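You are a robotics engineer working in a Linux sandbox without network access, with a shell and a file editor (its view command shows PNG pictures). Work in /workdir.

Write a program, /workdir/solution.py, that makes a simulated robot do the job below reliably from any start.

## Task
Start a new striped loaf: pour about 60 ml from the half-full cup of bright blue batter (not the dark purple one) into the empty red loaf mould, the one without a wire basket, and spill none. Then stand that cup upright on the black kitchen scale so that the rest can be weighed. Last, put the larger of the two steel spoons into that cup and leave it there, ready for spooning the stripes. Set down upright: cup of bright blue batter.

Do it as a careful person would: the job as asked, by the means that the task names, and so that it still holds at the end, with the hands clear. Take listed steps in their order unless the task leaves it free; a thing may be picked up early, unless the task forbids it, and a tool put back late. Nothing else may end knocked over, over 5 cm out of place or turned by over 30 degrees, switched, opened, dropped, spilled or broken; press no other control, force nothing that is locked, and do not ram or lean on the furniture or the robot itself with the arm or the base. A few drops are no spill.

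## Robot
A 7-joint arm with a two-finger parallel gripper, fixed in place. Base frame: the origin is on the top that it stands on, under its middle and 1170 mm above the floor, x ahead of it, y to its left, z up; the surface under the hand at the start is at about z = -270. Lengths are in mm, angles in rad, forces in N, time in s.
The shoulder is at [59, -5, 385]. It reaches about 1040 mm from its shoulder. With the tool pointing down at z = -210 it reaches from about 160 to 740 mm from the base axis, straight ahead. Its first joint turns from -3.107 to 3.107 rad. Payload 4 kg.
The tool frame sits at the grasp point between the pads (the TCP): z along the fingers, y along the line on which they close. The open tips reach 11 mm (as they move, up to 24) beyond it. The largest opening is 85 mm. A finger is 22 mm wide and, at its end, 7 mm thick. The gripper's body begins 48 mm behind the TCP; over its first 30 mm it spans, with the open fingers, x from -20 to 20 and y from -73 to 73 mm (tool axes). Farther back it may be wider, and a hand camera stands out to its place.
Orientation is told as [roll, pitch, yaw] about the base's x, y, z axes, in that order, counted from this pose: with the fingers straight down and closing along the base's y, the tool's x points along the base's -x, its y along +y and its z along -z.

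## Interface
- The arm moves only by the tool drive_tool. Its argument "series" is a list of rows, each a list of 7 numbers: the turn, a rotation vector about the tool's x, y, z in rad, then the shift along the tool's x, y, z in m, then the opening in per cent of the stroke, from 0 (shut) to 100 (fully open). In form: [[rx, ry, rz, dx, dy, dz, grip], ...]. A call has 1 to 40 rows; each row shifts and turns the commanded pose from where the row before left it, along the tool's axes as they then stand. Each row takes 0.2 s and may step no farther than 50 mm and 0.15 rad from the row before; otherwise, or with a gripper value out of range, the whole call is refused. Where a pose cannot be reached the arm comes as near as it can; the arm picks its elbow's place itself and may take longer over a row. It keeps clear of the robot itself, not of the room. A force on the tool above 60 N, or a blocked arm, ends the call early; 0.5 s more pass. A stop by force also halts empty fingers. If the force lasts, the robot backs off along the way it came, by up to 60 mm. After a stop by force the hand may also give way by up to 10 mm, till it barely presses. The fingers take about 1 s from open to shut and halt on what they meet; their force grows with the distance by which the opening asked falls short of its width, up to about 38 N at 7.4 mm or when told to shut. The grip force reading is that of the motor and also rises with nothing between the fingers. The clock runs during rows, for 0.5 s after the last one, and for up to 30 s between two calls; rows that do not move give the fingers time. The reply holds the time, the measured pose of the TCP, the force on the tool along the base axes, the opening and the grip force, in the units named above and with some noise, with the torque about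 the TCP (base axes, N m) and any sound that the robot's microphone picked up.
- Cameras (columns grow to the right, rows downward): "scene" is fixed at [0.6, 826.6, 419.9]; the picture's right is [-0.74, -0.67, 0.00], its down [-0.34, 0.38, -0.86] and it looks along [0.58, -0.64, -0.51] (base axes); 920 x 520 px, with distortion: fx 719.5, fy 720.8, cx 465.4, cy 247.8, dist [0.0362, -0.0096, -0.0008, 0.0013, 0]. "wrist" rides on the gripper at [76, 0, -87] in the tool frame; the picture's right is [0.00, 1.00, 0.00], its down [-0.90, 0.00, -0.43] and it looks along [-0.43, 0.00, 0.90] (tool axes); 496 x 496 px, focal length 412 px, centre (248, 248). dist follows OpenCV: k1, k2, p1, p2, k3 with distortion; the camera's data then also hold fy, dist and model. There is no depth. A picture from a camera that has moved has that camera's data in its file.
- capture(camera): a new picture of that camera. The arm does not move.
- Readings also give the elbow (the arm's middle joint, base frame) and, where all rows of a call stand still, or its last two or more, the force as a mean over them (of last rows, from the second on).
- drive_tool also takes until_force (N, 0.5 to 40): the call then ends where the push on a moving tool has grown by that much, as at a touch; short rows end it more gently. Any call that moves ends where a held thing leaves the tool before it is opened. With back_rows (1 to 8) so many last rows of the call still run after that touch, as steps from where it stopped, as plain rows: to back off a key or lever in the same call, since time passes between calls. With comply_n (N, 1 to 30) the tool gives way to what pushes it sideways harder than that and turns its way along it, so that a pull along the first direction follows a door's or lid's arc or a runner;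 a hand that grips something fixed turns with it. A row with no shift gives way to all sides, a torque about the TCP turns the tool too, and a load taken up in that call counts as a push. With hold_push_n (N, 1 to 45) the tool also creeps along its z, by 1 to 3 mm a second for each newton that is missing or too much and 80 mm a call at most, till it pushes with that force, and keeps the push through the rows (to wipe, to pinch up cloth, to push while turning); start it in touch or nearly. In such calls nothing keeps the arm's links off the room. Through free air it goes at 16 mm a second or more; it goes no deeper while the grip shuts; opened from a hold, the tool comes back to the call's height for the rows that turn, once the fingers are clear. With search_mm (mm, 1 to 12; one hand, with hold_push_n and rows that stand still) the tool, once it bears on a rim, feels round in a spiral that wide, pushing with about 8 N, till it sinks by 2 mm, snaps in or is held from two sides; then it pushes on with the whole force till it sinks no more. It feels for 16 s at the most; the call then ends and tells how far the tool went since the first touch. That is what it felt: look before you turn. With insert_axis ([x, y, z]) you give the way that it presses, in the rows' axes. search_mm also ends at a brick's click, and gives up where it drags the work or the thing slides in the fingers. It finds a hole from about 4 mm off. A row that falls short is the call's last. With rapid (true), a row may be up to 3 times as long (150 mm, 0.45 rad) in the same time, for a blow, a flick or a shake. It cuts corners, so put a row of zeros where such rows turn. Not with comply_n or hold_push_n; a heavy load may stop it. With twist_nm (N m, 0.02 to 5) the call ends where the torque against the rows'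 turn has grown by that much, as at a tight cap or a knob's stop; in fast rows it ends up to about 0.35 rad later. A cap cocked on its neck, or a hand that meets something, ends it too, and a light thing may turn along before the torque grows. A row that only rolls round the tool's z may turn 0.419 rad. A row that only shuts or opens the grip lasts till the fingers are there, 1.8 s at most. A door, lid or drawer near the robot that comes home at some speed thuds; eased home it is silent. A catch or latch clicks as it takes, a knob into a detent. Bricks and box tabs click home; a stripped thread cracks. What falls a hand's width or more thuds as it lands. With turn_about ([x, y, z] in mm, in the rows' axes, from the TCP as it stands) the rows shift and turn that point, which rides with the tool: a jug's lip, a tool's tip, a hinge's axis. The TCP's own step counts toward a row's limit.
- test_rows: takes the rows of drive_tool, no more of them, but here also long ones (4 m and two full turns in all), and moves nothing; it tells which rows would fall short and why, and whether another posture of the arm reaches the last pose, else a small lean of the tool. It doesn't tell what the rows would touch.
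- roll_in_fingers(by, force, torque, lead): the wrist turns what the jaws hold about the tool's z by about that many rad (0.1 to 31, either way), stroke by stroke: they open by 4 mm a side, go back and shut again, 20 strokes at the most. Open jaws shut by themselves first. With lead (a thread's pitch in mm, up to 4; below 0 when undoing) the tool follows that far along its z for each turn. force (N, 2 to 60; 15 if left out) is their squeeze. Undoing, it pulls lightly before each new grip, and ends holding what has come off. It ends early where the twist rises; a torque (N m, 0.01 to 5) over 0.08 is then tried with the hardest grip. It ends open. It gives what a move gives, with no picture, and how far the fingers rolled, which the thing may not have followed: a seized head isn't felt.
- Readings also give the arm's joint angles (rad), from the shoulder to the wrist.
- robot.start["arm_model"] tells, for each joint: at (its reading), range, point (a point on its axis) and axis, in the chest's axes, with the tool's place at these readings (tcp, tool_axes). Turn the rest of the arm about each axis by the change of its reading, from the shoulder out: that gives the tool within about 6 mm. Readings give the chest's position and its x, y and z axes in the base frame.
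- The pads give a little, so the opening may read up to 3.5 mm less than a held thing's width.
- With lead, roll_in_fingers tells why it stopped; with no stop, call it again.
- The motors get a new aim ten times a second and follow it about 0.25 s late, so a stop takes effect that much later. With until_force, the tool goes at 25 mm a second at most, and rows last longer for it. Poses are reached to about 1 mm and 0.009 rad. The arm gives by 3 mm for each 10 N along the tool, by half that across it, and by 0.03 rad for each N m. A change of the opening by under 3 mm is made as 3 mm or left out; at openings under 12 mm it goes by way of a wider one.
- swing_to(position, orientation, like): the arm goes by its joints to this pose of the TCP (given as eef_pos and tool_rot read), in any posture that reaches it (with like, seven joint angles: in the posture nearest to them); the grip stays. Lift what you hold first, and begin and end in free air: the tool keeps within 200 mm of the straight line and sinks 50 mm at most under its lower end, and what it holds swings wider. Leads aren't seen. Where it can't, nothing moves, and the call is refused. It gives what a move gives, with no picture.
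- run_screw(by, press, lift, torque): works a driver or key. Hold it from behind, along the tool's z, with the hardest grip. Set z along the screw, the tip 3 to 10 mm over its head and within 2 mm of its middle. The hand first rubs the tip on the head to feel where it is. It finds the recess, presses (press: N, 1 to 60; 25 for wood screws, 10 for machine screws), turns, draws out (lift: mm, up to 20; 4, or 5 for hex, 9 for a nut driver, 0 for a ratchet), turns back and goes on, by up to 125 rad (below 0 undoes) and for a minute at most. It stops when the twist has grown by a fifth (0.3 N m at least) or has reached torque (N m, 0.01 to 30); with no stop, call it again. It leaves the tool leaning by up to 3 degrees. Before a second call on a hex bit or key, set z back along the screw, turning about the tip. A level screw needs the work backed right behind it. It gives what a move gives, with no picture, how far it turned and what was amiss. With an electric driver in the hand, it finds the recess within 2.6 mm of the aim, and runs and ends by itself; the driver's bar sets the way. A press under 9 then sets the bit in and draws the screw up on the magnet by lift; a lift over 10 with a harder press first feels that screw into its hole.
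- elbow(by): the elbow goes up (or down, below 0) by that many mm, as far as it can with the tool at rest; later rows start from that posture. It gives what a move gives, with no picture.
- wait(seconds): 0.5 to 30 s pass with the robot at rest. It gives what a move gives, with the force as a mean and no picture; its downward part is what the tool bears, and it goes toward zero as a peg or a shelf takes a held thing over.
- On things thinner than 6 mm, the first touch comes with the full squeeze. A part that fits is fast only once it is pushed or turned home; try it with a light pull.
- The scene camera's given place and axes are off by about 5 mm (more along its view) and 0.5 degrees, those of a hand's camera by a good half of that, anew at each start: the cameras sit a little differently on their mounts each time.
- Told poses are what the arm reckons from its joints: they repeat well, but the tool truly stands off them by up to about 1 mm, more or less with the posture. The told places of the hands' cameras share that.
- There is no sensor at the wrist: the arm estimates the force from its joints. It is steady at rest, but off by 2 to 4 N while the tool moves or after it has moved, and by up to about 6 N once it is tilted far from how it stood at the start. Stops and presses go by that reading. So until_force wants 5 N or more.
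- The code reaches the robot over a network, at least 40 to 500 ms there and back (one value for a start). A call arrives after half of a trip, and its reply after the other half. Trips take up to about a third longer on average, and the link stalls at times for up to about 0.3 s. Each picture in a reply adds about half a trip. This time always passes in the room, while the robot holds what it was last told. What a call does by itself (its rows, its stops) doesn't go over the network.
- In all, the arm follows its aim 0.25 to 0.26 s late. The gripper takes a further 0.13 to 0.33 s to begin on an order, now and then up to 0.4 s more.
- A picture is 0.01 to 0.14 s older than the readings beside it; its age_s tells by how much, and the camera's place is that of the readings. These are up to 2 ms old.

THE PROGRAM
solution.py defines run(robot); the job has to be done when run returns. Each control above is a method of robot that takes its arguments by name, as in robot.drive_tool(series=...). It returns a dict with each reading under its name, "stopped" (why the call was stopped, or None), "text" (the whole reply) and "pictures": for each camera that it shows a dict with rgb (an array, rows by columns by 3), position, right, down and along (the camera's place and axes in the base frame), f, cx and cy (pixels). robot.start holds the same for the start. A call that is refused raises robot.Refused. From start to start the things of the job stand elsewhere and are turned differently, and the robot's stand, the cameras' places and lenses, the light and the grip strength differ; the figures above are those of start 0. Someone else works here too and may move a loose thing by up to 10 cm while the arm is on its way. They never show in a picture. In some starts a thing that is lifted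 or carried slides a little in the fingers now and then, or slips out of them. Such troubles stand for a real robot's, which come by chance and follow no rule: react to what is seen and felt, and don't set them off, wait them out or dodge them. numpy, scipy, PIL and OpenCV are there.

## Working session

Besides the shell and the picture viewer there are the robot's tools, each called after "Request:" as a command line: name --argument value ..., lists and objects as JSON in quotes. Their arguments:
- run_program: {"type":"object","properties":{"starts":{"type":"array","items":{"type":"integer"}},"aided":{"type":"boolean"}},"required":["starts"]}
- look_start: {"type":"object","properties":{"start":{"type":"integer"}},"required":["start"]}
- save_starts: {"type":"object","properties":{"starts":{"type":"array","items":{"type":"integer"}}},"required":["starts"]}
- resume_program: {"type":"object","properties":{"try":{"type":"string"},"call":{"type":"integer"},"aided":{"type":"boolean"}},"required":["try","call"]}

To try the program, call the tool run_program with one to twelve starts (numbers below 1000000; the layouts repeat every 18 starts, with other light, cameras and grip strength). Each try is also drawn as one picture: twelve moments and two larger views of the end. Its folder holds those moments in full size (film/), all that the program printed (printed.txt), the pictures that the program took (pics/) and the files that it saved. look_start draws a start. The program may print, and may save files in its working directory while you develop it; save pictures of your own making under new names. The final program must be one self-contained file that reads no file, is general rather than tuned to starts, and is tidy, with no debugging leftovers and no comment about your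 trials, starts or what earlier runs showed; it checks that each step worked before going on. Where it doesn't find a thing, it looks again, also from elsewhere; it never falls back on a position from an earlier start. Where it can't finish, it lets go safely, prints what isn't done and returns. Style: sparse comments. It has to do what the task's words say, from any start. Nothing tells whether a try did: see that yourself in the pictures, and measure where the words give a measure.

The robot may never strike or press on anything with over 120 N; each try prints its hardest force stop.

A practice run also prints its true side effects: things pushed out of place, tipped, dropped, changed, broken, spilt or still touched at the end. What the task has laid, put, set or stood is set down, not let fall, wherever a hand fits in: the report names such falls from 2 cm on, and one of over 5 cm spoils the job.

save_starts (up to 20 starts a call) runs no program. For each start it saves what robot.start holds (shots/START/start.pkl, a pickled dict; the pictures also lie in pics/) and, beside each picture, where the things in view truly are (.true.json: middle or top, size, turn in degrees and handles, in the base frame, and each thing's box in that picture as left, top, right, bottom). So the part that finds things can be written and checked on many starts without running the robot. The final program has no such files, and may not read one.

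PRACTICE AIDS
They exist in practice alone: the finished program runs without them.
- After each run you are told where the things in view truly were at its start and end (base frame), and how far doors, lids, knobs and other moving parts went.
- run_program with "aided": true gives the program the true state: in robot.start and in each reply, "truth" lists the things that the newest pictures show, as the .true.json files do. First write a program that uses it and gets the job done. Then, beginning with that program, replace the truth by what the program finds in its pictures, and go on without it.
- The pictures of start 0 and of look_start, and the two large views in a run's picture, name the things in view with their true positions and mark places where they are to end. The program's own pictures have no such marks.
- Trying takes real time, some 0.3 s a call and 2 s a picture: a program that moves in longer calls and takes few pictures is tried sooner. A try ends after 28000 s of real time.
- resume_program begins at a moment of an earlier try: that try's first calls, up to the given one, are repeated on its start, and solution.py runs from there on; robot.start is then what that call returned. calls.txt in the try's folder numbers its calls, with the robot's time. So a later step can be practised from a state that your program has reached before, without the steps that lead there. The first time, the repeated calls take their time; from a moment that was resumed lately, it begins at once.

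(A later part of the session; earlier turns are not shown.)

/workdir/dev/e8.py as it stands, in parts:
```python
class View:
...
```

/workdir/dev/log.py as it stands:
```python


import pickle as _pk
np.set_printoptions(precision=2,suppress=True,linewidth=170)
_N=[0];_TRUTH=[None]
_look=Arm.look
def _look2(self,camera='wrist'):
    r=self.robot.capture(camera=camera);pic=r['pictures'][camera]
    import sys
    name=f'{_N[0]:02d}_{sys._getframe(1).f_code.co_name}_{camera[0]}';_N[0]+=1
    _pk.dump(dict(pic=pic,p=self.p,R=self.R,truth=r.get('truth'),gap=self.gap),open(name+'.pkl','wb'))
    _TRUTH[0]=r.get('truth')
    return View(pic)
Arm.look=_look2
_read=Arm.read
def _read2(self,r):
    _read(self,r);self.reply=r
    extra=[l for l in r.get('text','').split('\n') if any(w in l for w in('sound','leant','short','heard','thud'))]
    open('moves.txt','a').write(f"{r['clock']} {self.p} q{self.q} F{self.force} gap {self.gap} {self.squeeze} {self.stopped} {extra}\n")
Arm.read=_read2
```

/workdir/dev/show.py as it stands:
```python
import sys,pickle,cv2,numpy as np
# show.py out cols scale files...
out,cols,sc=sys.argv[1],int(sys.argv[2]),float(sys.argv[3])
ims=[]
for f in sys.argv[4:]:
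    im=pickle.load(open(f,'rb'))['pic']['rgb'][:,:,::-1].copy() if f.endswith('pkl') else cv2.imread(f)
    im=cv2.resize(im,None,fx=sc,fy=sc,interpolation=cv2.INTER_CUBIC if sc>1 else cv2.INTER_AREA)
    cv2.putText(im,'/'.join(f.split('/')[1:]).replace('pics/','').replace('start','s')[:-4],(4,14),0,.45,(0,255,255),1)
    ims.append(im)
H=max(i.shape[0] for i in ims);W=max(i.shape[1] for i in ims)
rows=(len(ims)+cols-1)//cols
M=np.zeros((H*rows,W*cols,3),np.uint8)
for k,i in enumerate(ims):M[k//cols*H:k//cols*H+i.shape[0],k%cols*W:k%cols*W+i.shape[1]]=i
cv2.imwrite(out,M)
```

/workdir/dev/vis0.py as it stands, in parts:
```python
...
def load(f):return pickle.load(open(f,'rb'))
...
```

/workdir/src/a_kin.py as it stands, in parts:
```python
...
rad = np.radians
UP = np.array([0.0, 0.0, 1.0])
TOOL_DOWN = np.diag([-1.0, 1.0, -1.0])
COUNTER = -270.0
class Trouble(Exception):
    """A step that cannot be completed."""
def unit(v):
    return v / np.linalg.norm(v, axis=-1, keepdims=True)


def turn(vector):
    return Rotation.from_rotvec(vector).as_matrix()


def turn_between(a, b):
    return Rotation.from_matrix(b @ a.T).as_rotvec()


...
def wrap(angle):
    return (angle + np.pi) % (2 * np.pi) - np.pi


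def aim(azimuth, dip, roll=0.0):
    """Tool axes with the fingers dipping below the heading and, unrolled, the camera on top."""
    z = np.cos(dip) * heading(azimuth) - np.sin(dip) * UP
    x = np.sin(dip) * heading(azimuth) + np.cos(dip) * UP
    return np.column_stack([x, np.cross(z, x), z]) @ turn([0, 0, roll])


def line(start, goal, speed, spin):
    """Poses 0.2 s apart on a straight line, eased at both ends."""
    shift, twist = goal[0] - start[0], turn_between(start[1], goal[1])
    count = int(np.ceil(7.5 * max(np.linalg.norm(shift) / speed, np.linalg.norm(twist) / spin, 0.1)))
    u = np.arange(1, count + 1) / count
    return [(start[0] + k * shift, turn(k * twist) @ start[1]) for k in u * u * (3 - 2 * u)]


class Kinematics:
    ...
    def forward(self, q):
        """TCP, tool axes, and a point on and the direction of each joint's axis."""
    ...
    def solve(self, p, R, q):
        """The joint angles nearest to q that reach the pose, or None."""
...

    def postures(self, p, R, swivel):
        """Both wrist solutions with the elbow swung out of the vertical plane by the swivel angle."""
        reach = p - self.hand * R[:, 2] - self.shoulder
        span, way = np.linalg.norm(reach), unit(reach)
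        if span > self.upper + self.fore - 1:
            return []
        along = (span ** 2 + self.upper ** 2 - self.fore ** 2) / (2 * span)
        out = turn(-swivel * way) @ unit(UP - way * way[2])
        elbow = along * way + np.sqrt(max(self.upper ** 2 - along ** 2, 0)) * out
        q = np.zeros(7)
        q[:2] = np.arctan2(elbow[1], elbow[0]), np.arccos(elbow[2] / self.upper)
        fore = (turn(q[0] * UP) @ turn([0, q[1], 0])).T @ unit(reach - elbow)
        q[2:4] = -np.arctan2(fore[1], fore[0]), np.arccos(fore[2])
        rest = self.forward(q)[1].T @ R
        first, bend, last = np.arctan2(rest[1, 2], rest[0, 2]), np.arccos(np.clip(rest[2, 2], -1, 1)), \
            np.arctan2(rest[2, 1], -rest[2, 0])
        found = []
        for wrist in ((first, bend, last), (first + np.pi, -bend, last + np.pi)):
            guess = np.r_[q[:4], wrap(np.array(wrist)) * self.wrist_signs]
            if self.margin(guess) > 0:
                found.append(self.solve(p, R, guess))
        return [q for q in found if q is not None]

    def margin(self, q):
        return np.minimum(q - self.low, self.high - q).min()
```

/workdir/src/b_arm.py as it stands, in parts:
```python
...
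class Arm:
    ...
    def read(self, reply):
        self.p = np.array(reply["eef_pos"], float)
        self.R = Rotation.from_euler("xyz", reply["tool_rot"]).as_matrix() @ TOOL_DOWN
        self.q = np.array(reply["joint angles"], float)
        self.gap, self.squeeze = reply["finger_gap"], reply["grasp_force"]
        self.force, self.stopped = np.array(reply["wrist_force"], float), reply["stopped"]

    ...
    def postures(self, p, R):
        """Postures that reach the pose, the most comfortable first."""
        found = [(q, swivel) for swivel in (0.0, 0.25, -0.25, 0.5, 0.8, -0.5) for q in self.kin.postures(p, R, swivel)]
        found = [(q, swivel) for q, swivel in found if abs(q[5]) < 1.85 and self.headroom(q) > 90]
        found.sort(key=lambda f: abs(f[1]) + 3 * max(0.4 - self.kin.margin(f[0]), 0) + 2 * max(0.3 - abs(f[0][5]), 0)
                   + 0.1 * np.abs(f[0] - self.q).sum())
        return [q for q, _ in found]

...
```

Request:
run_program --starts '[4]'

```text
start 4: the program ran to its end; ended at 12 s after 14 calls; force stops 0; side effects: none; picture: runs/012_start4/film.png
truly, at the start (base frame, mm): cup of blue batter middle [481.0, 382.0, -220.0], turned -28.0 degrees; empty loaf mould middle [723.0, 317.0, -222.0], turned 8.0 degrees; kitchen scale pan top [420.0, 182.0, -251.0], turned 180.0 degrees; spoon middle [589.0, 546.0, -261.0], turned -13.0 degrees; lid middle [390.0, 20.0, -161.0], turned 170.0 degrees; alcohol spray trigger middle [454.0, -150.0, -90.0], turned to -0.0 degrees (shut 0.0, open 20.0); bottle of patchouli oil middle [390.0, 20.0, -213.0], turned 170.0 degrees; alcohol spray middle [428.0, -135.0, -158.0], turned 150.0 degrees; teaspoon middle [485.0, 79.0, -263.0], turned -99.0 degrees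; rainbow soap loaf middle [750.0, 134.0, -218.0]; wire basket middle [752.0, 135.0, -213.0], turned -169.0 degrees; loaf mould middle [750.0, 135.0, -217.0], turned -169.0 degrees; cup of yellow batter middle [570.0, -125.0, -220.0], turned -175.0 degrees
truly, at the end (base frame, mm): cup of blue batter middle [481.0, 382.0, -220.0], turned -28.0 degrees; empty loaf mould middle [723.0, 317.0, -222.0], turned 8.0 degrees; kitchen scale pan top [420.0, 182.0, -251.0], turned 180.0 degrees; spoon middle [589.0, 546.0, -261.0], turned -13.0 degrees
truly, parts that move: alcohol spray trigger turns from 0 (shut) to 20 (open) degrees: -0 at the start, -0 to -0 on the way, -0 at the end
ok  [-1.49 -1.15 -2.74  1.3  -1.15  1.33 -2.41] [-1.46 -1.16 -2.67  1.3  -1.2   1.37 -2.39] [-102.  558.  107.] 3.8 None
ok  [-1.49 -0.8  -2.74  1.7  -1.15  1.33 -2.41] [-1.49 -0.8  -2.74  1.7  -1.15  1.33 -2.42] [-111.  482.  235.] 6.3 None
ok  [-1.49 -0.6  -2.74  1.7  -1.15  1.33 -2.41] [-1.46 -0.61 -2.7   1.7  -1.16  1.36 -2.41] [-113.  502.  336.] 7.7 None
REF [-1.49 -0.5  -2.74  1.7  -1.15  1.33 -2.41] [-113.  503.  387.] [ 0.9  -0.13  1.43] it found no way there; nothing moved
REF [-1.49 -0.4  -2.74  1.7  -1.15  1.33 -2.41] [-113.  501.  439.] [ 0.92 -0.23  1.43] it found no way there; nothing moved
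REF [-1.49 -0.3  -2.74  1.7  -1.15  1.33 -2.41] [-112.  493.  490.] [ 0.94 -0.33  1.42] it found no way there; nothing moved
REF [-1.49 -0.2  -2.74  1.7  -1.15  1.33 -2.41] [-111.  480.  540.] [ 0.97 -0.43  1.42] it found no way there; nothing moved
REF [-1.49 -0.1  -2.74  1.7  -1.15  1.33 -2.41] [-110.  462.  588.] [ 0.99 -0.52  1.4 ] it found no way there; nothing moved
REF [-1.49 -0.5  -2.74  1.7   0.    1.   -2.41] [176. 422. 275.] [-0.12  0.14  2.01] it found no way there; nothing moved
REF [-1.49 -0.3  -2.74  1.7   0.    1.   -2.41] [175. 436. 359.] [-0.2  -0.04  2.01] it found no way there; nothing moved
REF [-1.49 -0.1  -2.74  1.7   0.    1.   -2.41] [175. 432. 444.] [-0.27 -0.23  2.02] it found no way there; nothing moved
REF [-1.49 -0.5  -2.74  2.1   0.    0.8  -2.41] [149. 273. 196.] [0.01 0.29 2.  ] it found no way there; nothing moved
REF [-1.49 -0.3  -2.74  2.1   0.    0.8  -2.41] [147. 305. 253.] [-0.06  0.1   1.99] it found no way there; nothing moved
ok  [-1.49 -0.1  -2.74  2.1   0.    0.8  -2.41] [-1.86 -0.35 -2.37  1.98 -0.66  1.53 -1.94] [129. 285. 348.] 11.7 the arm was blocked (forearm on something outside); the commanded pose is now the measured one
clock: 11.7
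eef_pos: [128.7, 284.8, 348.4]
tool_rot: [0.684, -0.059, 1.408]
wrist_force: [0.6, 0.3, -0.4]
moment: [0.02, 0.16, 0.1]
finger_gap: 85.1
grasp_force: 0.1
joint angles: [-1.861, -0.351, -2.368, 1.983, -0.663, 1.527, -1.936]
elbow: [87.0, 146.9, 778.7]
the forearm leant on something, up to 53 N
chest position: [-0.1, -0.0, 384.9]
chest axes: [[1.0, -0.0001, 0.0], [0.0001, 1.0, -0.0001], [0.0, 0.0001, 1.0]]
hardest press of base, trunk or arm so far: 49 N
stops so far: 1
stopped: the arm was blocked (forearm on something outside); the commanded pose is now the measured one
```

```bash
cd /workdir && cat > dev/k8.py <<'E'
import pickle,json
exec(open('src/a_kin.py').read());exec(open('src/b_arm.py').read())
np.set_printoptions(precision=2,suppress=True,linewidth=170)
class R_:pass
r=R_();r.start=pickle.load(open(f'shots/4/start.pkl','rb'));a=Arm(r);k=a.kin
q0=np.array([-1.46,-0.61,-2.7,1.7,-1.16,1.36,-2.41]);g=np.array([-1.49,-0.1,-2.74,2.1,0,0.8,-2.41]);s=np.array([-1.861,-0.351,-2.368,1.983,-0.663,1.527,-1.936])
p,R=k.forward(g)[:2];print(p,k.forward(s)[2][5])
for sw in np.arange(-1.5,1.6,.25):
    for q in k.postures(p,R,sw):
        print(round(sw,2),q)
E
python3 dev/k8.py; cat runs/011_start12/moves.txt runs/011_start15/moves.txt
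```

```text
[145.34 325.35 314.4 ] [319.52 238.86 587.92]
-1.5 [ 0.45  1.09 -2.01  2.09 -2.04 -1.69 -0.68]
-1.5 [ 0.45  1.09 -2.01  2.08  1.1   1.69  2.47]
-1.25 [ 0.36  0.93 -1.88  2.08 -2.11 -1.48 -0.55]
-1.25 [ 0.36  0.93 -1.88  2.08  1.03  1.48  2.6 ]
-1.0 [ 0.29  0.76 -1.75  2.08 -2.21 -1.29 -0.4 ]
-1.0 [ 0.29  0.76 -1.75  2.08  0.93  1.29  2.74]
-0.75 [ 0.25  0.58 -1.61  2.08 -2.34 -1.11 -0.23]
-0.75 [ 0.25  0.59 -1.61  2.08  0.8   1.11  2.91]
-0.5 [ 0.25  0.41 -1.44  2.08 -2.52 -0.97 -0.02]
-0.25 [ 0.36  0.25 -1.18  2.08 -2.73 -0.86  0.22]
-0.25 [ 0.36  0.25 -1.18  2.08  0.41  0.86 -2.92]
0.0 [ 1.36  0.09  0.    2.11  0.08  0.8  -2.56]
0.25 [ 2.47  0.15  1.26  2.14  2.99 -0.81  0.86]
0.25 [ 2.47  0.15  1.26  2.14 -0.15  0.81 -2.28]
0.5 [ 2.62  0.34  1.6   2.14  2.71 -0.9   1.19]
0.5 [ 2.62  0.34  1.6   2.14 -0.43  0.9  -1.95]
0.75 [ 2.6   0.54  1.76  2.14  2.49 -1.04  1.45]
0.75 [ 2.6   0.53  1.76  2.14 -0.65  1.04 -1.69]
1.0 [ 2.53  0.72  1.88  2.14  2.34 -1.21  1.65]
1.0 [ 2.53  0.72  1.88  2.14 -0.8   1.21 -1.49]
1.25 [ 2.46  0.89  2.    2.13  2.24 -1.4   1.8 ]
1.25 [ 2.46  0.89  2.    2.14 -0.9   1.4  -1.34]
1.5 [ 2.36  1.06  2.12  2.13  2.17 -1.6   1.94]
1.5 [ 2.37  1.06  2.12  2.13 -0.97  1.6  -1.2 ]
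0.0 [357.8 288.4 120. ] q[ 0.8   0.69  0.04  1.97 -0.06  0.48  2.43] F[0. 0. 0.] gap 85.2 0.0 None []
3.0 [236.9 648.7  47.2] q[1.63 1.15 0.35 1.3  0.04 0.48 2.36] F[-0.2  1.4  1.2] gap 85.2 0.0 None []
10.4 [609.5 500.   19.5] q[ 0.94  1.39 -0.07  0.84 -2.28 -0.88  1.38] F[1.3 2.2 0.4] gap 85.2 0.0 None []
13.3 [410.2 480.3  30.1] q[ 1.24  1.15  0.    1.48 -2.09 -0.71  0.84] F[0.4 0.8 0.9] gap 85.2 0.0 None []
16.4 [369.9 249.7  29.8] q[ 1.35  1.06  0.28  2.08 -1.87 -0.37  0.15] F[0.4 1.5 0.4] gap 85.2 0.0 None []
26.7 [599.7 330.2  20.1] q[ 1.25  1.31  0.85  1.68  1.32 -0.28 -2.46] F[-1.2  2.2  1.2] gap 85.2 0.0 None []
0.0 [421.7 241.8 123.9] q[ 1.01  0.79  0.64  1.91  2.41 -0.69  0.08] F[0. 0. 0.] gap 85.2 0.1 None []
3.2 [113.1 634.   27.1] q[ 1.64  1.15  0.39  1.3   2.42 -0.68  0.07] F[1.5 1.2 0.6] gap 85.2 0.0 None []
18.6 [610.4 499.7  20.4] q[ 0.96  1.38 -0.    0.84 -2.35 -0.86  1.41] F[ 2.3  2.5 -1.5] gap 85.2 0.0 None []
21.8 [410.1 480.4  30.7] q[ 1.26  1.15  0.04  1.48 -2.13 -0.69  0.87] F[ 1.8  1.1 -0.2] gap 85.2 0.1 None []
25.4 [370.  249.9  29.6] q[ 1.36  1.06  0.3   2.08 -1.88 -0.37  0.17] F[ 0.8  2.7 -0.1] gap 85.2 0.2 None []
36.0 [599.7 329.7  20. ] q[ 1.25  1.32  0.85  1.68  1.28 -0.29 -2.43] F[-0.1  1.   0.9] gap 85.2 0.0 None []
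```

```bash
cd /workdir && cat > dev/k9.py <<'E'
import pickle,json,numpy as np,glob
np.set_printoptions(precision=0,suppress=True,linewidth=170)
for s in range(18):
    t={}
    for f in glob.glob(f'shots/{s}/pics/*.true.json'):
        t.update({x['name']:x for x in json.load(open(f))['things']})
    sp=t.get('spoon')
    if s==0:print(sp,t['empty loaf mould'])
    if not sp:print(s,None);continue
    c=np.array(sp['middle'][:2]);yaw=np.radians(sp['turn_degrees'] if 'turn_degrees' in sp else sp['turn']);u=np.array([np.cos(yaw),np.sin(yaw)])
    b=np.array([60,0]);r=lambda k:np.linalg.norm(c+k*u-b)
    rel=np.degrees((yaw-np.arctan2(*(c-b)[::-1])+np.pi)%(2*np.pi)-np.pi)
    m=t['empty loaf mould'];cu=t['cup of blue batter']
    print(s,c,round(np.degrees(yaw)),'rel',round(rel),'r(-60,-30,0,25,65)',np.array([r(k) for k in(-60,-30,0,25,65)]),'mould',m['middle'][:2],m.get('turn_degrees',m.get('turn')),'cup',cu['middle'][:2],'P',t['kitchen scale pan']['top'][:2])
E
python3 dev/k9.py
```

```text
{'name': 'spoon', 'centre': [688.0, 529.0, -261.0], 'size': [189.0, 39.0, 18.0], 'yaw': -154.0, 'tilt': 0, 'foot_top_z': [-270.0, -252.0], 'handles': [[712.0, 540.0, -262.0]], 'box': [160, 420, 291, 454]} {'name': 'empty loaf mould', 'centre': [711.0, 326.0, -222.0], 'size': [308.0, 104.0, 95.0], 'yaw': 172.0, 'tilt': 0, 'foot_top_z': [-270.0, -175.0], 'box': [248, 251, 424, 428]}Traceback (most recent call last):
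  File "/workdir/dev/k9.py", line 10, in <module>
    c=np.array(sp['middle'][:2]);yaw=np.radians(sp['turn_degrees'] if 'turn_degrees' in sp else sp['turn']);u=np.array([np.cos(yaw),np.sin(yaw)])
               ~~^^^^^^^^^^
KeyError: 'middle'
```

```bash
cd /workdir && sed -i "s/sp\['middle'\]/sp['centre']/; s/sp\['turn_degrees'\] if 'turn_degrees' in sp else sp\['turn'\]/sp['yaw']/; s/m\['middle'\]/m['centre']/; s/m.get('turn_degrees',m.get('turn'))/m['yaw']/; s/cu\['middle'\]/cu['centre']/" dev/k9.py && python3 dev/k9.py | tail -18
```

```text
0 [688. 529.] -154 rel 166 r(-60,-30,0,25,65) [879. 850. 821. 797. 758.] mould [711.0, 326.0] 172.0 cup [441.0, 386.0] P [420.0, 182.0]
1 [460. 571.] -88 rel -143 r(-60,-30,0,25,65) [746. 721. 697. 677. 646.] mould [700.0, 420.0] 180.0 cup [450.0, 420.0] P [370.0, 232.0]
2 [655. 520.] 16 rel -25 r(-60,-30,0,25,65) [736. 763. 790. 813. 849.] mould [746.0, 334.0] 171.0 cup [500.0, 370.0] P [420.0, 182.0]
3 [631. 547.] 20 rel -24 r(-60,-30,0,25,65) [736. 763. 791. 814. 851.] mould [719.0, 382.0] -13.0 cup [500.0, 370.0] P [420.0, 182.0]
4 [589. 546.] -13 rel -59 r(-60,-30,0,25,65) [731. 745. 760. 773. 796.] mould [723.0, 317.0] 8.0 cup [481.0, 382.0] P [420.0, 182.0]
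5 [680. 528.] -177 rel 143 r(-60,-30,0,25,65) [863. 838. 814. 795. 764.] mould [750.0, 370.0] 180.0 cup [427.0, 384.0] P [420.0, 182.0]
6 [586. 508.] 160 rel 116 r(-60,-30,0,25,65) [759. 745. 731. 721. 705.] mould [750.0, 370.0] 180.0 cup [469.0, 373.0] P [420.0, 182.0]
7 [454. 527.] -118 rel -171 r(-60,-30,0,25,65) [717. 688. 658. 633. 594.] mould [688.0, 372.0] -5.0 cup [371.0, 372.0] P [370.0, 182.0]
8 [447. 564.] 169 rel 113 r(-60,-30,0,25,65) [710. 696. 684. 674. 661.] mould [700.0, 420.0] 180.0 cup [456.0, 434.0] P [370.0, 232.0]
9 [400. 564.] 99 rel 40 r(-60,-30,0,25,65) [614. 636. 659. 678. 710.] mould [750.0, 420.0] 180.0 cup [500.0, 435.0] P [420.0, 232.0]
10 [592. 503.] 13 rel -30 r(-60,-30,0,25,65) [681. 706. 732. 754. 789.] mould [733.0, 296.0] -1.0 cup [500.0, 370.0] P [420.0, 182.0]
11 [387. 516.] -1 rel -59 r(-60,-30,0,25,65) [582. 596. 611. 624. 647.] mould [630.0, 331.0] 171.0 cup [332.0, 374.0] P [370.0, 182.0]
12 [541. 535.] -2 rel -50 r(-60,-30,0,25,65) [682. 701. 719. 736. 763.] mould [723.0, 378.0] -17.0 cup [387.0, 384.0] P [420.0, 182.0]
13 [497. 532.] -138 rel 171 r(-60,-30,0,25,65) [748. 718. 688. 664. 624.] mould [747.0, 318.0] -8.0 cup [452.0, 382.0] P [420.0, 182.0]
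14 [513. 437.] 86 rel 42 r(-60,-30,0,25,65) [586. 607. 629. 648. 679.] mould [750.0, 370.0] 180.0 cup [396.0, 384.0] P [420.0, 182.0]
15 [530. 564.] -23 rel -73 r(-60,-30,0,25,65) [719. 726. 734. 742. 756.] mould [717.0, 359.0] 178.0 cup [500.0, 370.0] P [420.0, 182.0]
16 [663. 512.] -161 rel 159 r(-60,-30,0,25,65) [847. 819. 791. 768. 731.] mould [684.0, 347.0] 14.0 cup [325.0, 376.0] P [370.0, 182.0]
17 [589. 466.] -11 rel -52 r(-60,-30,0,25,65) [670. 687. 705. 721. 746.] mould [684.0, 357.0] -179.0 cup [450.0, 370.0] P [370.0, 182.0]
```

```bash
cd /workdir && ls runs/010_start6 | tr '\n' ' '; python3 dev/show.py dev/v.png 4 0.8 runs/010_start6/p73*.pkl runs/010_start6/p79*.pkl runs/010_start6/p85*.pkl runs/010_start6/p91*.pkl runs/010_start6/back*.pkl runs/010_start6/w1.pkl runs/010_start6/mould*.pkl
```

```text
back.pkl back2.pkl calls.txt film film.png mould.pkl p66.pkl p70.pkl p73.pkl p76.pkl p79.pkl p82.pkl p85.pkl p88.pkl p91.pkl pics printed.txt s73.pkl s76.pkl s79.pkl s82.pkl s85.pkl s88.pkl s91.pkl solution.py w1.pkl w1s.pkl 
```

View /workdir/dev/v.png

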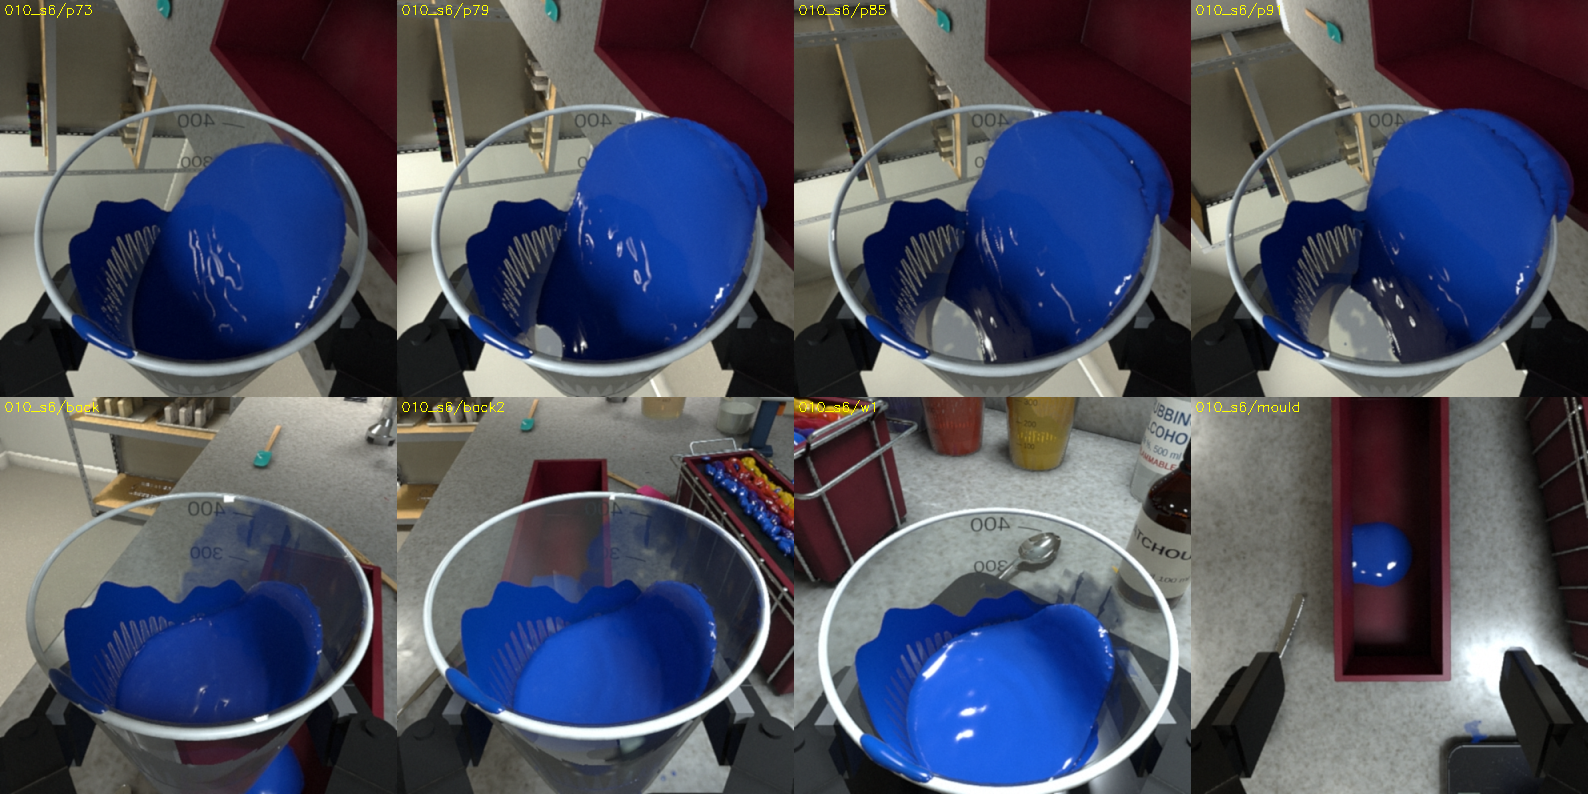

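```bash
cd /workdir && python3 - <<'E'
s=open('src/a_kin.py').read()
old=s[s.index("    def postures(self, p, R, swivel):"):s.index("    def margin(self, q):")]
new='''    def mirror(self, q):
        """The same posture with the shoulder turned the way it was at the start."""
        return np.r_[wrap(q[0] + np.pi), -q[1], wrap(q[2] + np.pi), q[3:]] if self.at[1] < 0 else q

    def postures(self, p, R, swivel):
        """Both wrist solutions with the elbow swung out of the vertical plane by the swivel angle."""
        reach = p - self.hand * R[:, 2] - self.shoulder
        span, way = np.linalg.norm(reach), unit(reach)
        if span > self.upper + self.fore - 4:
            return []
        along = (span ** 2 + self.upper ** 2 - self.fore ** 2) / (2 * span)
        out = turn(-swivel * way) @ unit(UP - way * way[2])
        elbow = along * way + np.sqrt(max(self.upper ** 2 - along ** 2, 0)) * out
        q = np.zeros(7)
        q[:2] = np.arctan2(elbow[1], elbow[0]), np.arccos(elbow[2] / self.upper)
        fore = (turn(q[0] * UP) @ turn([0, q[1], 0])).T @ unit(reach - elbow)
        q[2:4] = -np.arctan2(fore[1], fore[0]), np.arccos(fore[2])
        q = self.mirror(q)
        rest = self.forward(q)[1].T @ R
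        first, last = np.arctan2(rest[1, 2], rest[0, 2]), np.arctan2(rest[2, 1], -rest[2, 0])
        bend = np.arccos(np.clip(rest[2, 2], -1, 1))
        found = []
        for wrist in ((first, bend, last), (first + np.pi, -bend, last + np.pi)):
            guess = np.r_[q[:4], wrap(np.array(wrist)) * self.wrist_signs]
            if self.margin(guess) > 0:
                found.append(self.solve(p, R, guess))
        return [q for q in found if q is not None]

'''
open('src/a_kin.py','w').write(s.replace(old,new))
E
python3 - <<'E'
import pickle,numpy as np
for s in (0,4,15):
    st=pickle.load(open(f'/workdir/shots/{s}/start.pkl','rb'));print(np.round(st['arm_model']['at'],2),st['joint angles'])
E
python3 dev/show.py dev/v.png 2 1 shots/0/pics/000_scene.png shots/8/pics/000_scene.png shots/13/pics/000_scene.png shots/7/pics/000_scene.png runs/010_start6/s91.pkl runs/010_start6/w1s.pkl
```

```text
[-0.16  1.32 -0.93  0.65  0.9   1.42  2.79] [-0.157, 1.323, -0.929, 0.646, 0.904, 1.415, 2.789]
[-2.3  -1.14 -1.79  1.67 -1.15  1.33 -2.41] [-2.299, -1.138, -1.789, 1.67, -1.15, 1.332, -2.412]
[ 1.01  0.79  0.64  1.91  2.41 -0.69  0.08] [1.012, 0.789, 0.641, 1.911, 2.41, -0.689, 0.077]
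```

View /workdir/dev/v.png

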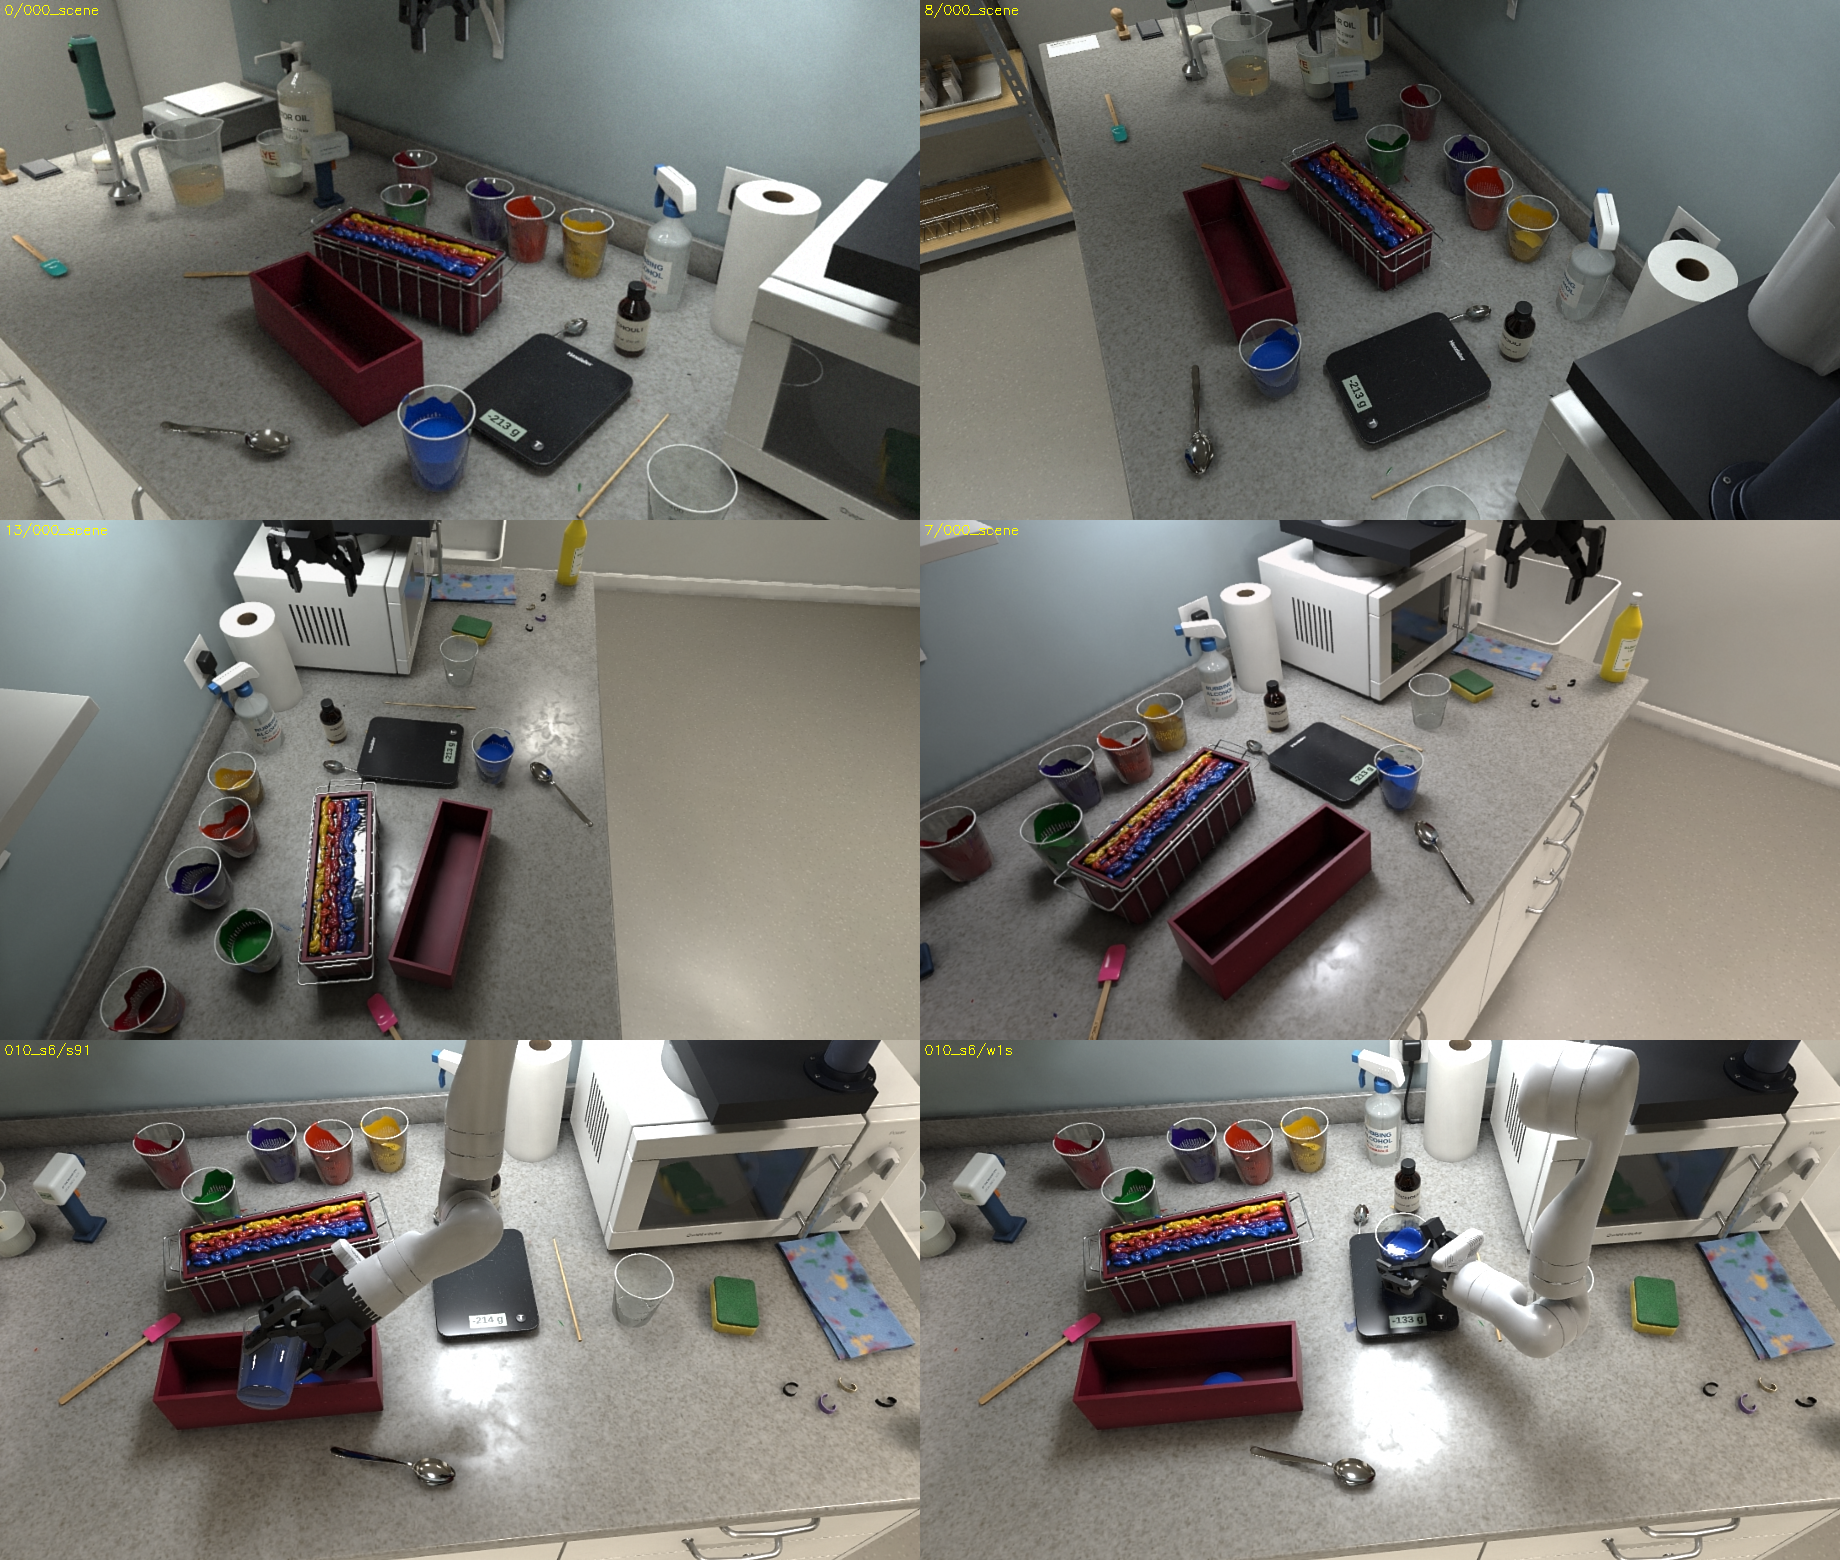

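```bash
cd /workdir && cat > src/b_arm.py <<'E'


class Box:
    """An upright box: middle, half sizes, and the heading of its first side."""

    def __init__(self, middle, half, yaw=0.0):
        self.middle, self.half, self.yaw = np.array(middle, float), np.array(half, float), yaw
        self.axes = turn(yaw * UP)

    @classmethod
    def between(cls, low, high):
        return cls(np.add(high, low) / 2, np.subtract(high, low) / 2)

    def distance(self, points):
        beyond = np.abs((points - self.middle) @ self.axes) - self.half
        return np.linalg.norm(np.maximum(beyond, 0), axis=-1) + np.minimum(beyond.max(-1), 0)


LAMP = Box.between([225, -200, 560], [500, 240, 1500])
KEEP_OUT = [LAMP,
            Box.between([-500, -400, COUNTER], [195, 210, 10]),
            Box.between([195, -400, COUNTER], [1200, -20, 0]),
            Box.between([80, 210, COUNTER], [220, 360, -170]),
            Box.between([515, -20, COUNTER], [1200, 215, -155]),
            Box.between([-500, -400, -1200], [1500, 660, COUNTER])]
CROWDED = Box.between([-500, -400, COUNTER], [1500, 660, -140])
HAND = np.array([[0, 0, z, 47] for z in (-309, -260, -210, -160)] + [[0, 0, -105, 41]]
                + [[76, y, -102, 19] for y in (-30, 0, 30)] + [[0, y, -62, 20] for y in (-50, 50)], float)


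class Arm:
    def __init__(self, robot):
        self.robot = robot
        self.kin = Kinematics(robot.start)
        self.opening = 85.0
        self.read(robot.start)

    def read(self, reply):
        self.p = np.array(reply["eef_pos"], float)
        self.R = Rotation.from_euler("xyz", reply["tool_rot"]).as_matrix() @ TOOL_DOWN
        self.q = np.array(reply["joint angles"], float)
        self.gap, self.squeeze = reply["finger_gap"], reply["grasp_force"]
        self.force, self.stopped = np.array(reply["wrist_force"], float), reply["stopped"]

    def rows(self, poses):
        p, R, series = self.p, self.R, []
        for p_next, R_next in poses:
            step = np.r_[R.T @ turn_between(R, R_next), R.T @ (p_next - p) / 1000, self.opening / 0.85]
            series.append(np.minimum(step, 100).tolist())
            p, R = p_next, R_next
        return series

    def follow(self, poses, **stops):
        """Drive through the poses; False if the arm was stopped on the way."""
        for first in range(0, len(poses), 40):
            self.read(self.robot.drive_tool(series=self.rows(poses[first:first + 40]), **stops))
            if self.stopped:
                return False
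        return True

    def move(self, p, R=None, speed=150, spin=0.5, **stops):
        goal = (np.array(p, float), self.R if R is None else R)
        return self.follow(line((self.p, self.R), goal, speed, spin), **stops)

    def jaws(self, opening, rows=2):
        self.opening = float(np.clip(opening, 0, 85))
        self.follow([(self.p, self.R)] * rows)

    def wait(self, seconds):
        self.read(self.robot.wait(seconds=seconds))

    def look(self, camera="wrist"):
        return View(self.robot.capture(camera=camera)["pictures"][camera])

    def clearance(self, q, boxes=(), fingers=True):
        """Least distance of the links, the hand and its camera from the boxes and the fixed keep-out zones."""
        p, R, joints, _ = self.kin.forward(q)
        hand = np.vstack([HAND, [[0, -48, 0, 14], [0, 48, 0, 14]]]) if fingers else HAND
        links = np.vstack([np.linspace(joints[1], joints[3], 6), np.linspace(joints[3], joints[5], 5)])
        points, radii = np.vstack([links, p + hand[:, :3] @ R.T]), np.r_[np.full(11, 55.0), hand[:, 3]]
        return min((box.distance(points) - radii).min() for box in (*KEEP_OUT, *boxes))

    def postures(self, p, R, boxes=(), fingers=True):
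        """Postures that reach the pose without touching anything, the most comfortable first."""
        found = []
        for swivel in (0.1, 0.3, 0.55, 0.85, -0.2):
            for q in self.kin.postures(p, R, swivel):
                if abs(q[5]) < 1.85 and self.clearance(q, boxes, fingers) > 3:
                    strain = abs(swivel - 0.1) + 3 * max(0.35 - self.kin.margin(q), 0) + 2 * max(0.3 - abs(q[5]), 0)
                    found.append((strain + 0.1 * np.abs(q - self.q).sum(), q))
        return [q for _, q in sorted(found, key=lambda f: f[0])]

    def swing(self, goal):
        """Go by the joints, in pieces short enough for the arm to take the straight way."""
        for q in np.linspace(self.q, goal, int(np.abs(goal - self.q).max() / 0.9) + 2)[1:]:
            p, R = self.kin.forward(q)[:2]
            angles = Rotation.from_matrix(R @ TOOL_DOWN).as_euler("xyz")
            try:
                self.read(self.robot.swing_to(position=p.tolist(), orientation=angles.tolist(), like=q.tolist()))
            except self.robot.Refused:
                self.move(p, R)
            if self.stopped:
                raise Trouble(f"the arm was stopped: {self.stopped}")

    def hub(self, q):
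        """A posture clear of everything, with the wrist as in q."""
        return self.kin.mirror(np.r_[1.6, 1.4, 0.4, 0.7, q[4:]])

    def go(self, goal):
        """Swing to a posture over the things on the counter, by way of the hub if need be."""
        for route in ([goal], [self.hub(self.q), goal], [self.hub(goal), goal],
                      [self.hub(self.q), self.hub(goal), goal]):
            way = np.vstack([np.linspace(a, b, 16) for a, b in zip([self.q] + route, route)])
            room = [self.clearance(q, [CROWDED]) for q in way]
            if min(room) >= min(25, room[0] - 5, room[-1] - 5):
                break
        for q in route:
            self.swing(q)

    def unfold(self):
        """Bring the elbow out from under or beside the lamp."""
        if self.kin.forward(self.q)[2][3, 1] < 170 and abs(self.q[1]) > 1.2:
            self.swing(np.r_[self.q[0], np.sign(self.q[1]) * 1.46, self.q[2:]])
        self.swing(self.hub(self.q))
E
cat > dev/k7.py <<'E'
import pickle,json
exec(open('src/a_kin.py').read());exec(open('src/b_arm.py').read())
np.set_printoptions(precision=2,suppress=True,linewidth=150)
class R_:pass
def eye(target,az,dip,dist):
    R=aim(rad(az),rad(dip));return np.array(target)-R@([76,0,-87]+dist*unit(np.array([-.33,0,.94]))),R
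V=[((440,420,-230),-20,55,420),((720,380,-200),-20,50,420),((410,220,-250),-40,55,400),((560,520,-265),-20,55,420)]
for s in range(18):
    r=R_();r.start=pickle.load(open(f'shots/{s}/start.pkl','rb'));a=Arm(r)
    t={x['name']:x for x in json.load(open(f'shots/{s}/pics/000_scene.true.json'))['things']}
    off=np.array(t['kitchen scale pan']['top'])-[420,182,-251]
    lamp=Box.between(*(np.array([[278,-195,578],[498,188,610]])+off))
    path=[a.q.copy()]
    def sw(q,splits=0):path.append(q);a.q=q
    a.swing=sw;a.unfold()
    for v in V:
        p,R=eye(*v);g=[q for q in a.postures(p,R) if q[5]<0][0]
        a.go(g)
        if s in(0,4):print(p.round(),g,len(path),a.clearance(g).round())
    Q=np.vstack([np.linspace(path[i],path[i+1],30) for i in range(len(path)-1)])
    def hr(q):
        j=a.kin.forward(q)[2];return lamp.distance(np.vstack([np.linspace(j[1],j[3],12),np.linspace(j[3],j[5],12)])).min()
    h=[hr(q) for q in Q];T=np.array([a.kin.forward(q)[0] for q in Q])
    print(s,len(path),round(h[0]),round(min(h)),'tcp min',T.min(0).round(),'max',T.max(0).round())
E
python3 dev/k7.py
```

```text
[322. 463.  60.] [ 1.46  1.08  0.11  1.53 -2.41 -0.8   0.81] 4 83.0
[579. 431.  78.] [ 1.14  1.19  0.32  1.24 -2.51 -0.69  1.27] 5 18.0
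[318. 297.  20.] [ 1.36  1.08  0.11  1.88 -2.3  -0.63  0.36] 6 55.0
[442. 563.  25.] [ 1.28  1.36  0.1   0.87 -2.53 -1.02  1.18] 7 89.0
0 7 85 85 tcp min [173.  40.   8.] max [751. 793. 227.]
1 6 93 89 tcp min [162. 297.   8.] max [579. 865. 140.]
2 7 78 78 tcp min [-57.  80.   8.] max [746. 840. 156.]
3 6 67 67 tcp min [-35. 132.   8.] max [579. 863. 120.]
[322. 463.  60.] [-1.6  -1.11 -2.8   1.52 -2.66 -0.7   1.03] 3 128.0
[579. 431.  78.] [-2.04 -1.19 -2.82  1.22 -2.51 -0.68  1.3 ] 4 24.0
[318. 297.  20.] [-1.68 -1.11 -2.8   1.87 -2.59 -0.5   0.65] 5 91.0
[442. 563.  25.] [-1.83 -1.38 -2.84  0.86 -2.76 -0.96  1.31] 6 114.0
4 6 61 61 tcp min [-103.   96.    9.] max [579. 862. 166.]
5 6 85 85 tcp min [-39. 162.   8.] max [579. 865. 120.]
6 6 157 142 tcp min [161. 297.   8.] max [579. 841. 120.]
7 6 94 94 tcp min [159. 297.   8.] max [579. 832. 155.]
8 7 77 77 tcp min [167. 174.   1.] max [730. 799. 154.]
9 6 83 83 tcp min [ -5. 274.   8.] max [579. 866. 123.]
10 6 46 46 tcp min [202. 297.   8.] max [579. 868. 122.]
11 6 80 80 tcp min [ -5. 199.   8.] max [579. 883. 124.]
12 6 36 36 tcp min [196. 289.   8.] max [579. 871. 121.]
13 6 34 34 tcp min [-55.  71.   9.] max [579. 880. 120.]
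14 7 94 94 tcp min [176.  88.   8.] max [747. 795. 220.]
15 6 60 60 tcp min [  5. 242.   8.] max [579. 934. 298.]
16 7 94 94 tcp min [-49.   9.   8.] max [752. 842. 119.]
17 6 66 66 tcp min [-55. 136.   9.] max [579. 880. 120.]
```

```bash
cd /workdir && cat > dev/e7.py <<'E'
class View:
    def __init__(s,p):pass
def eye(target,az,dip,dist):
    R=aim(rad(az),rad(dip));return np.array(target)-R@([76,0,-87]+dist*unit(np.array([-.33,0,.94]))),R
V=[((560,520,-265),-20,55,420),((720,380,-200),-20,50,400),((410,220,-250),-40,55,400),((440,420,-230),-20,55,420)]
def run(robot):
    a=Arm(robot);a.unfold()
    for v in V:
        p,R=eye(*v);a.go([q for q in a.postures(p,R) if q[5]<0][0])
        a.look()
    a.look('scene')
    print(a.reply['clock'])
E
cat src/a_kin.py src/b_arm.py dev/log.py dev/e7.py > solution.py
```

```text
(no output)
```

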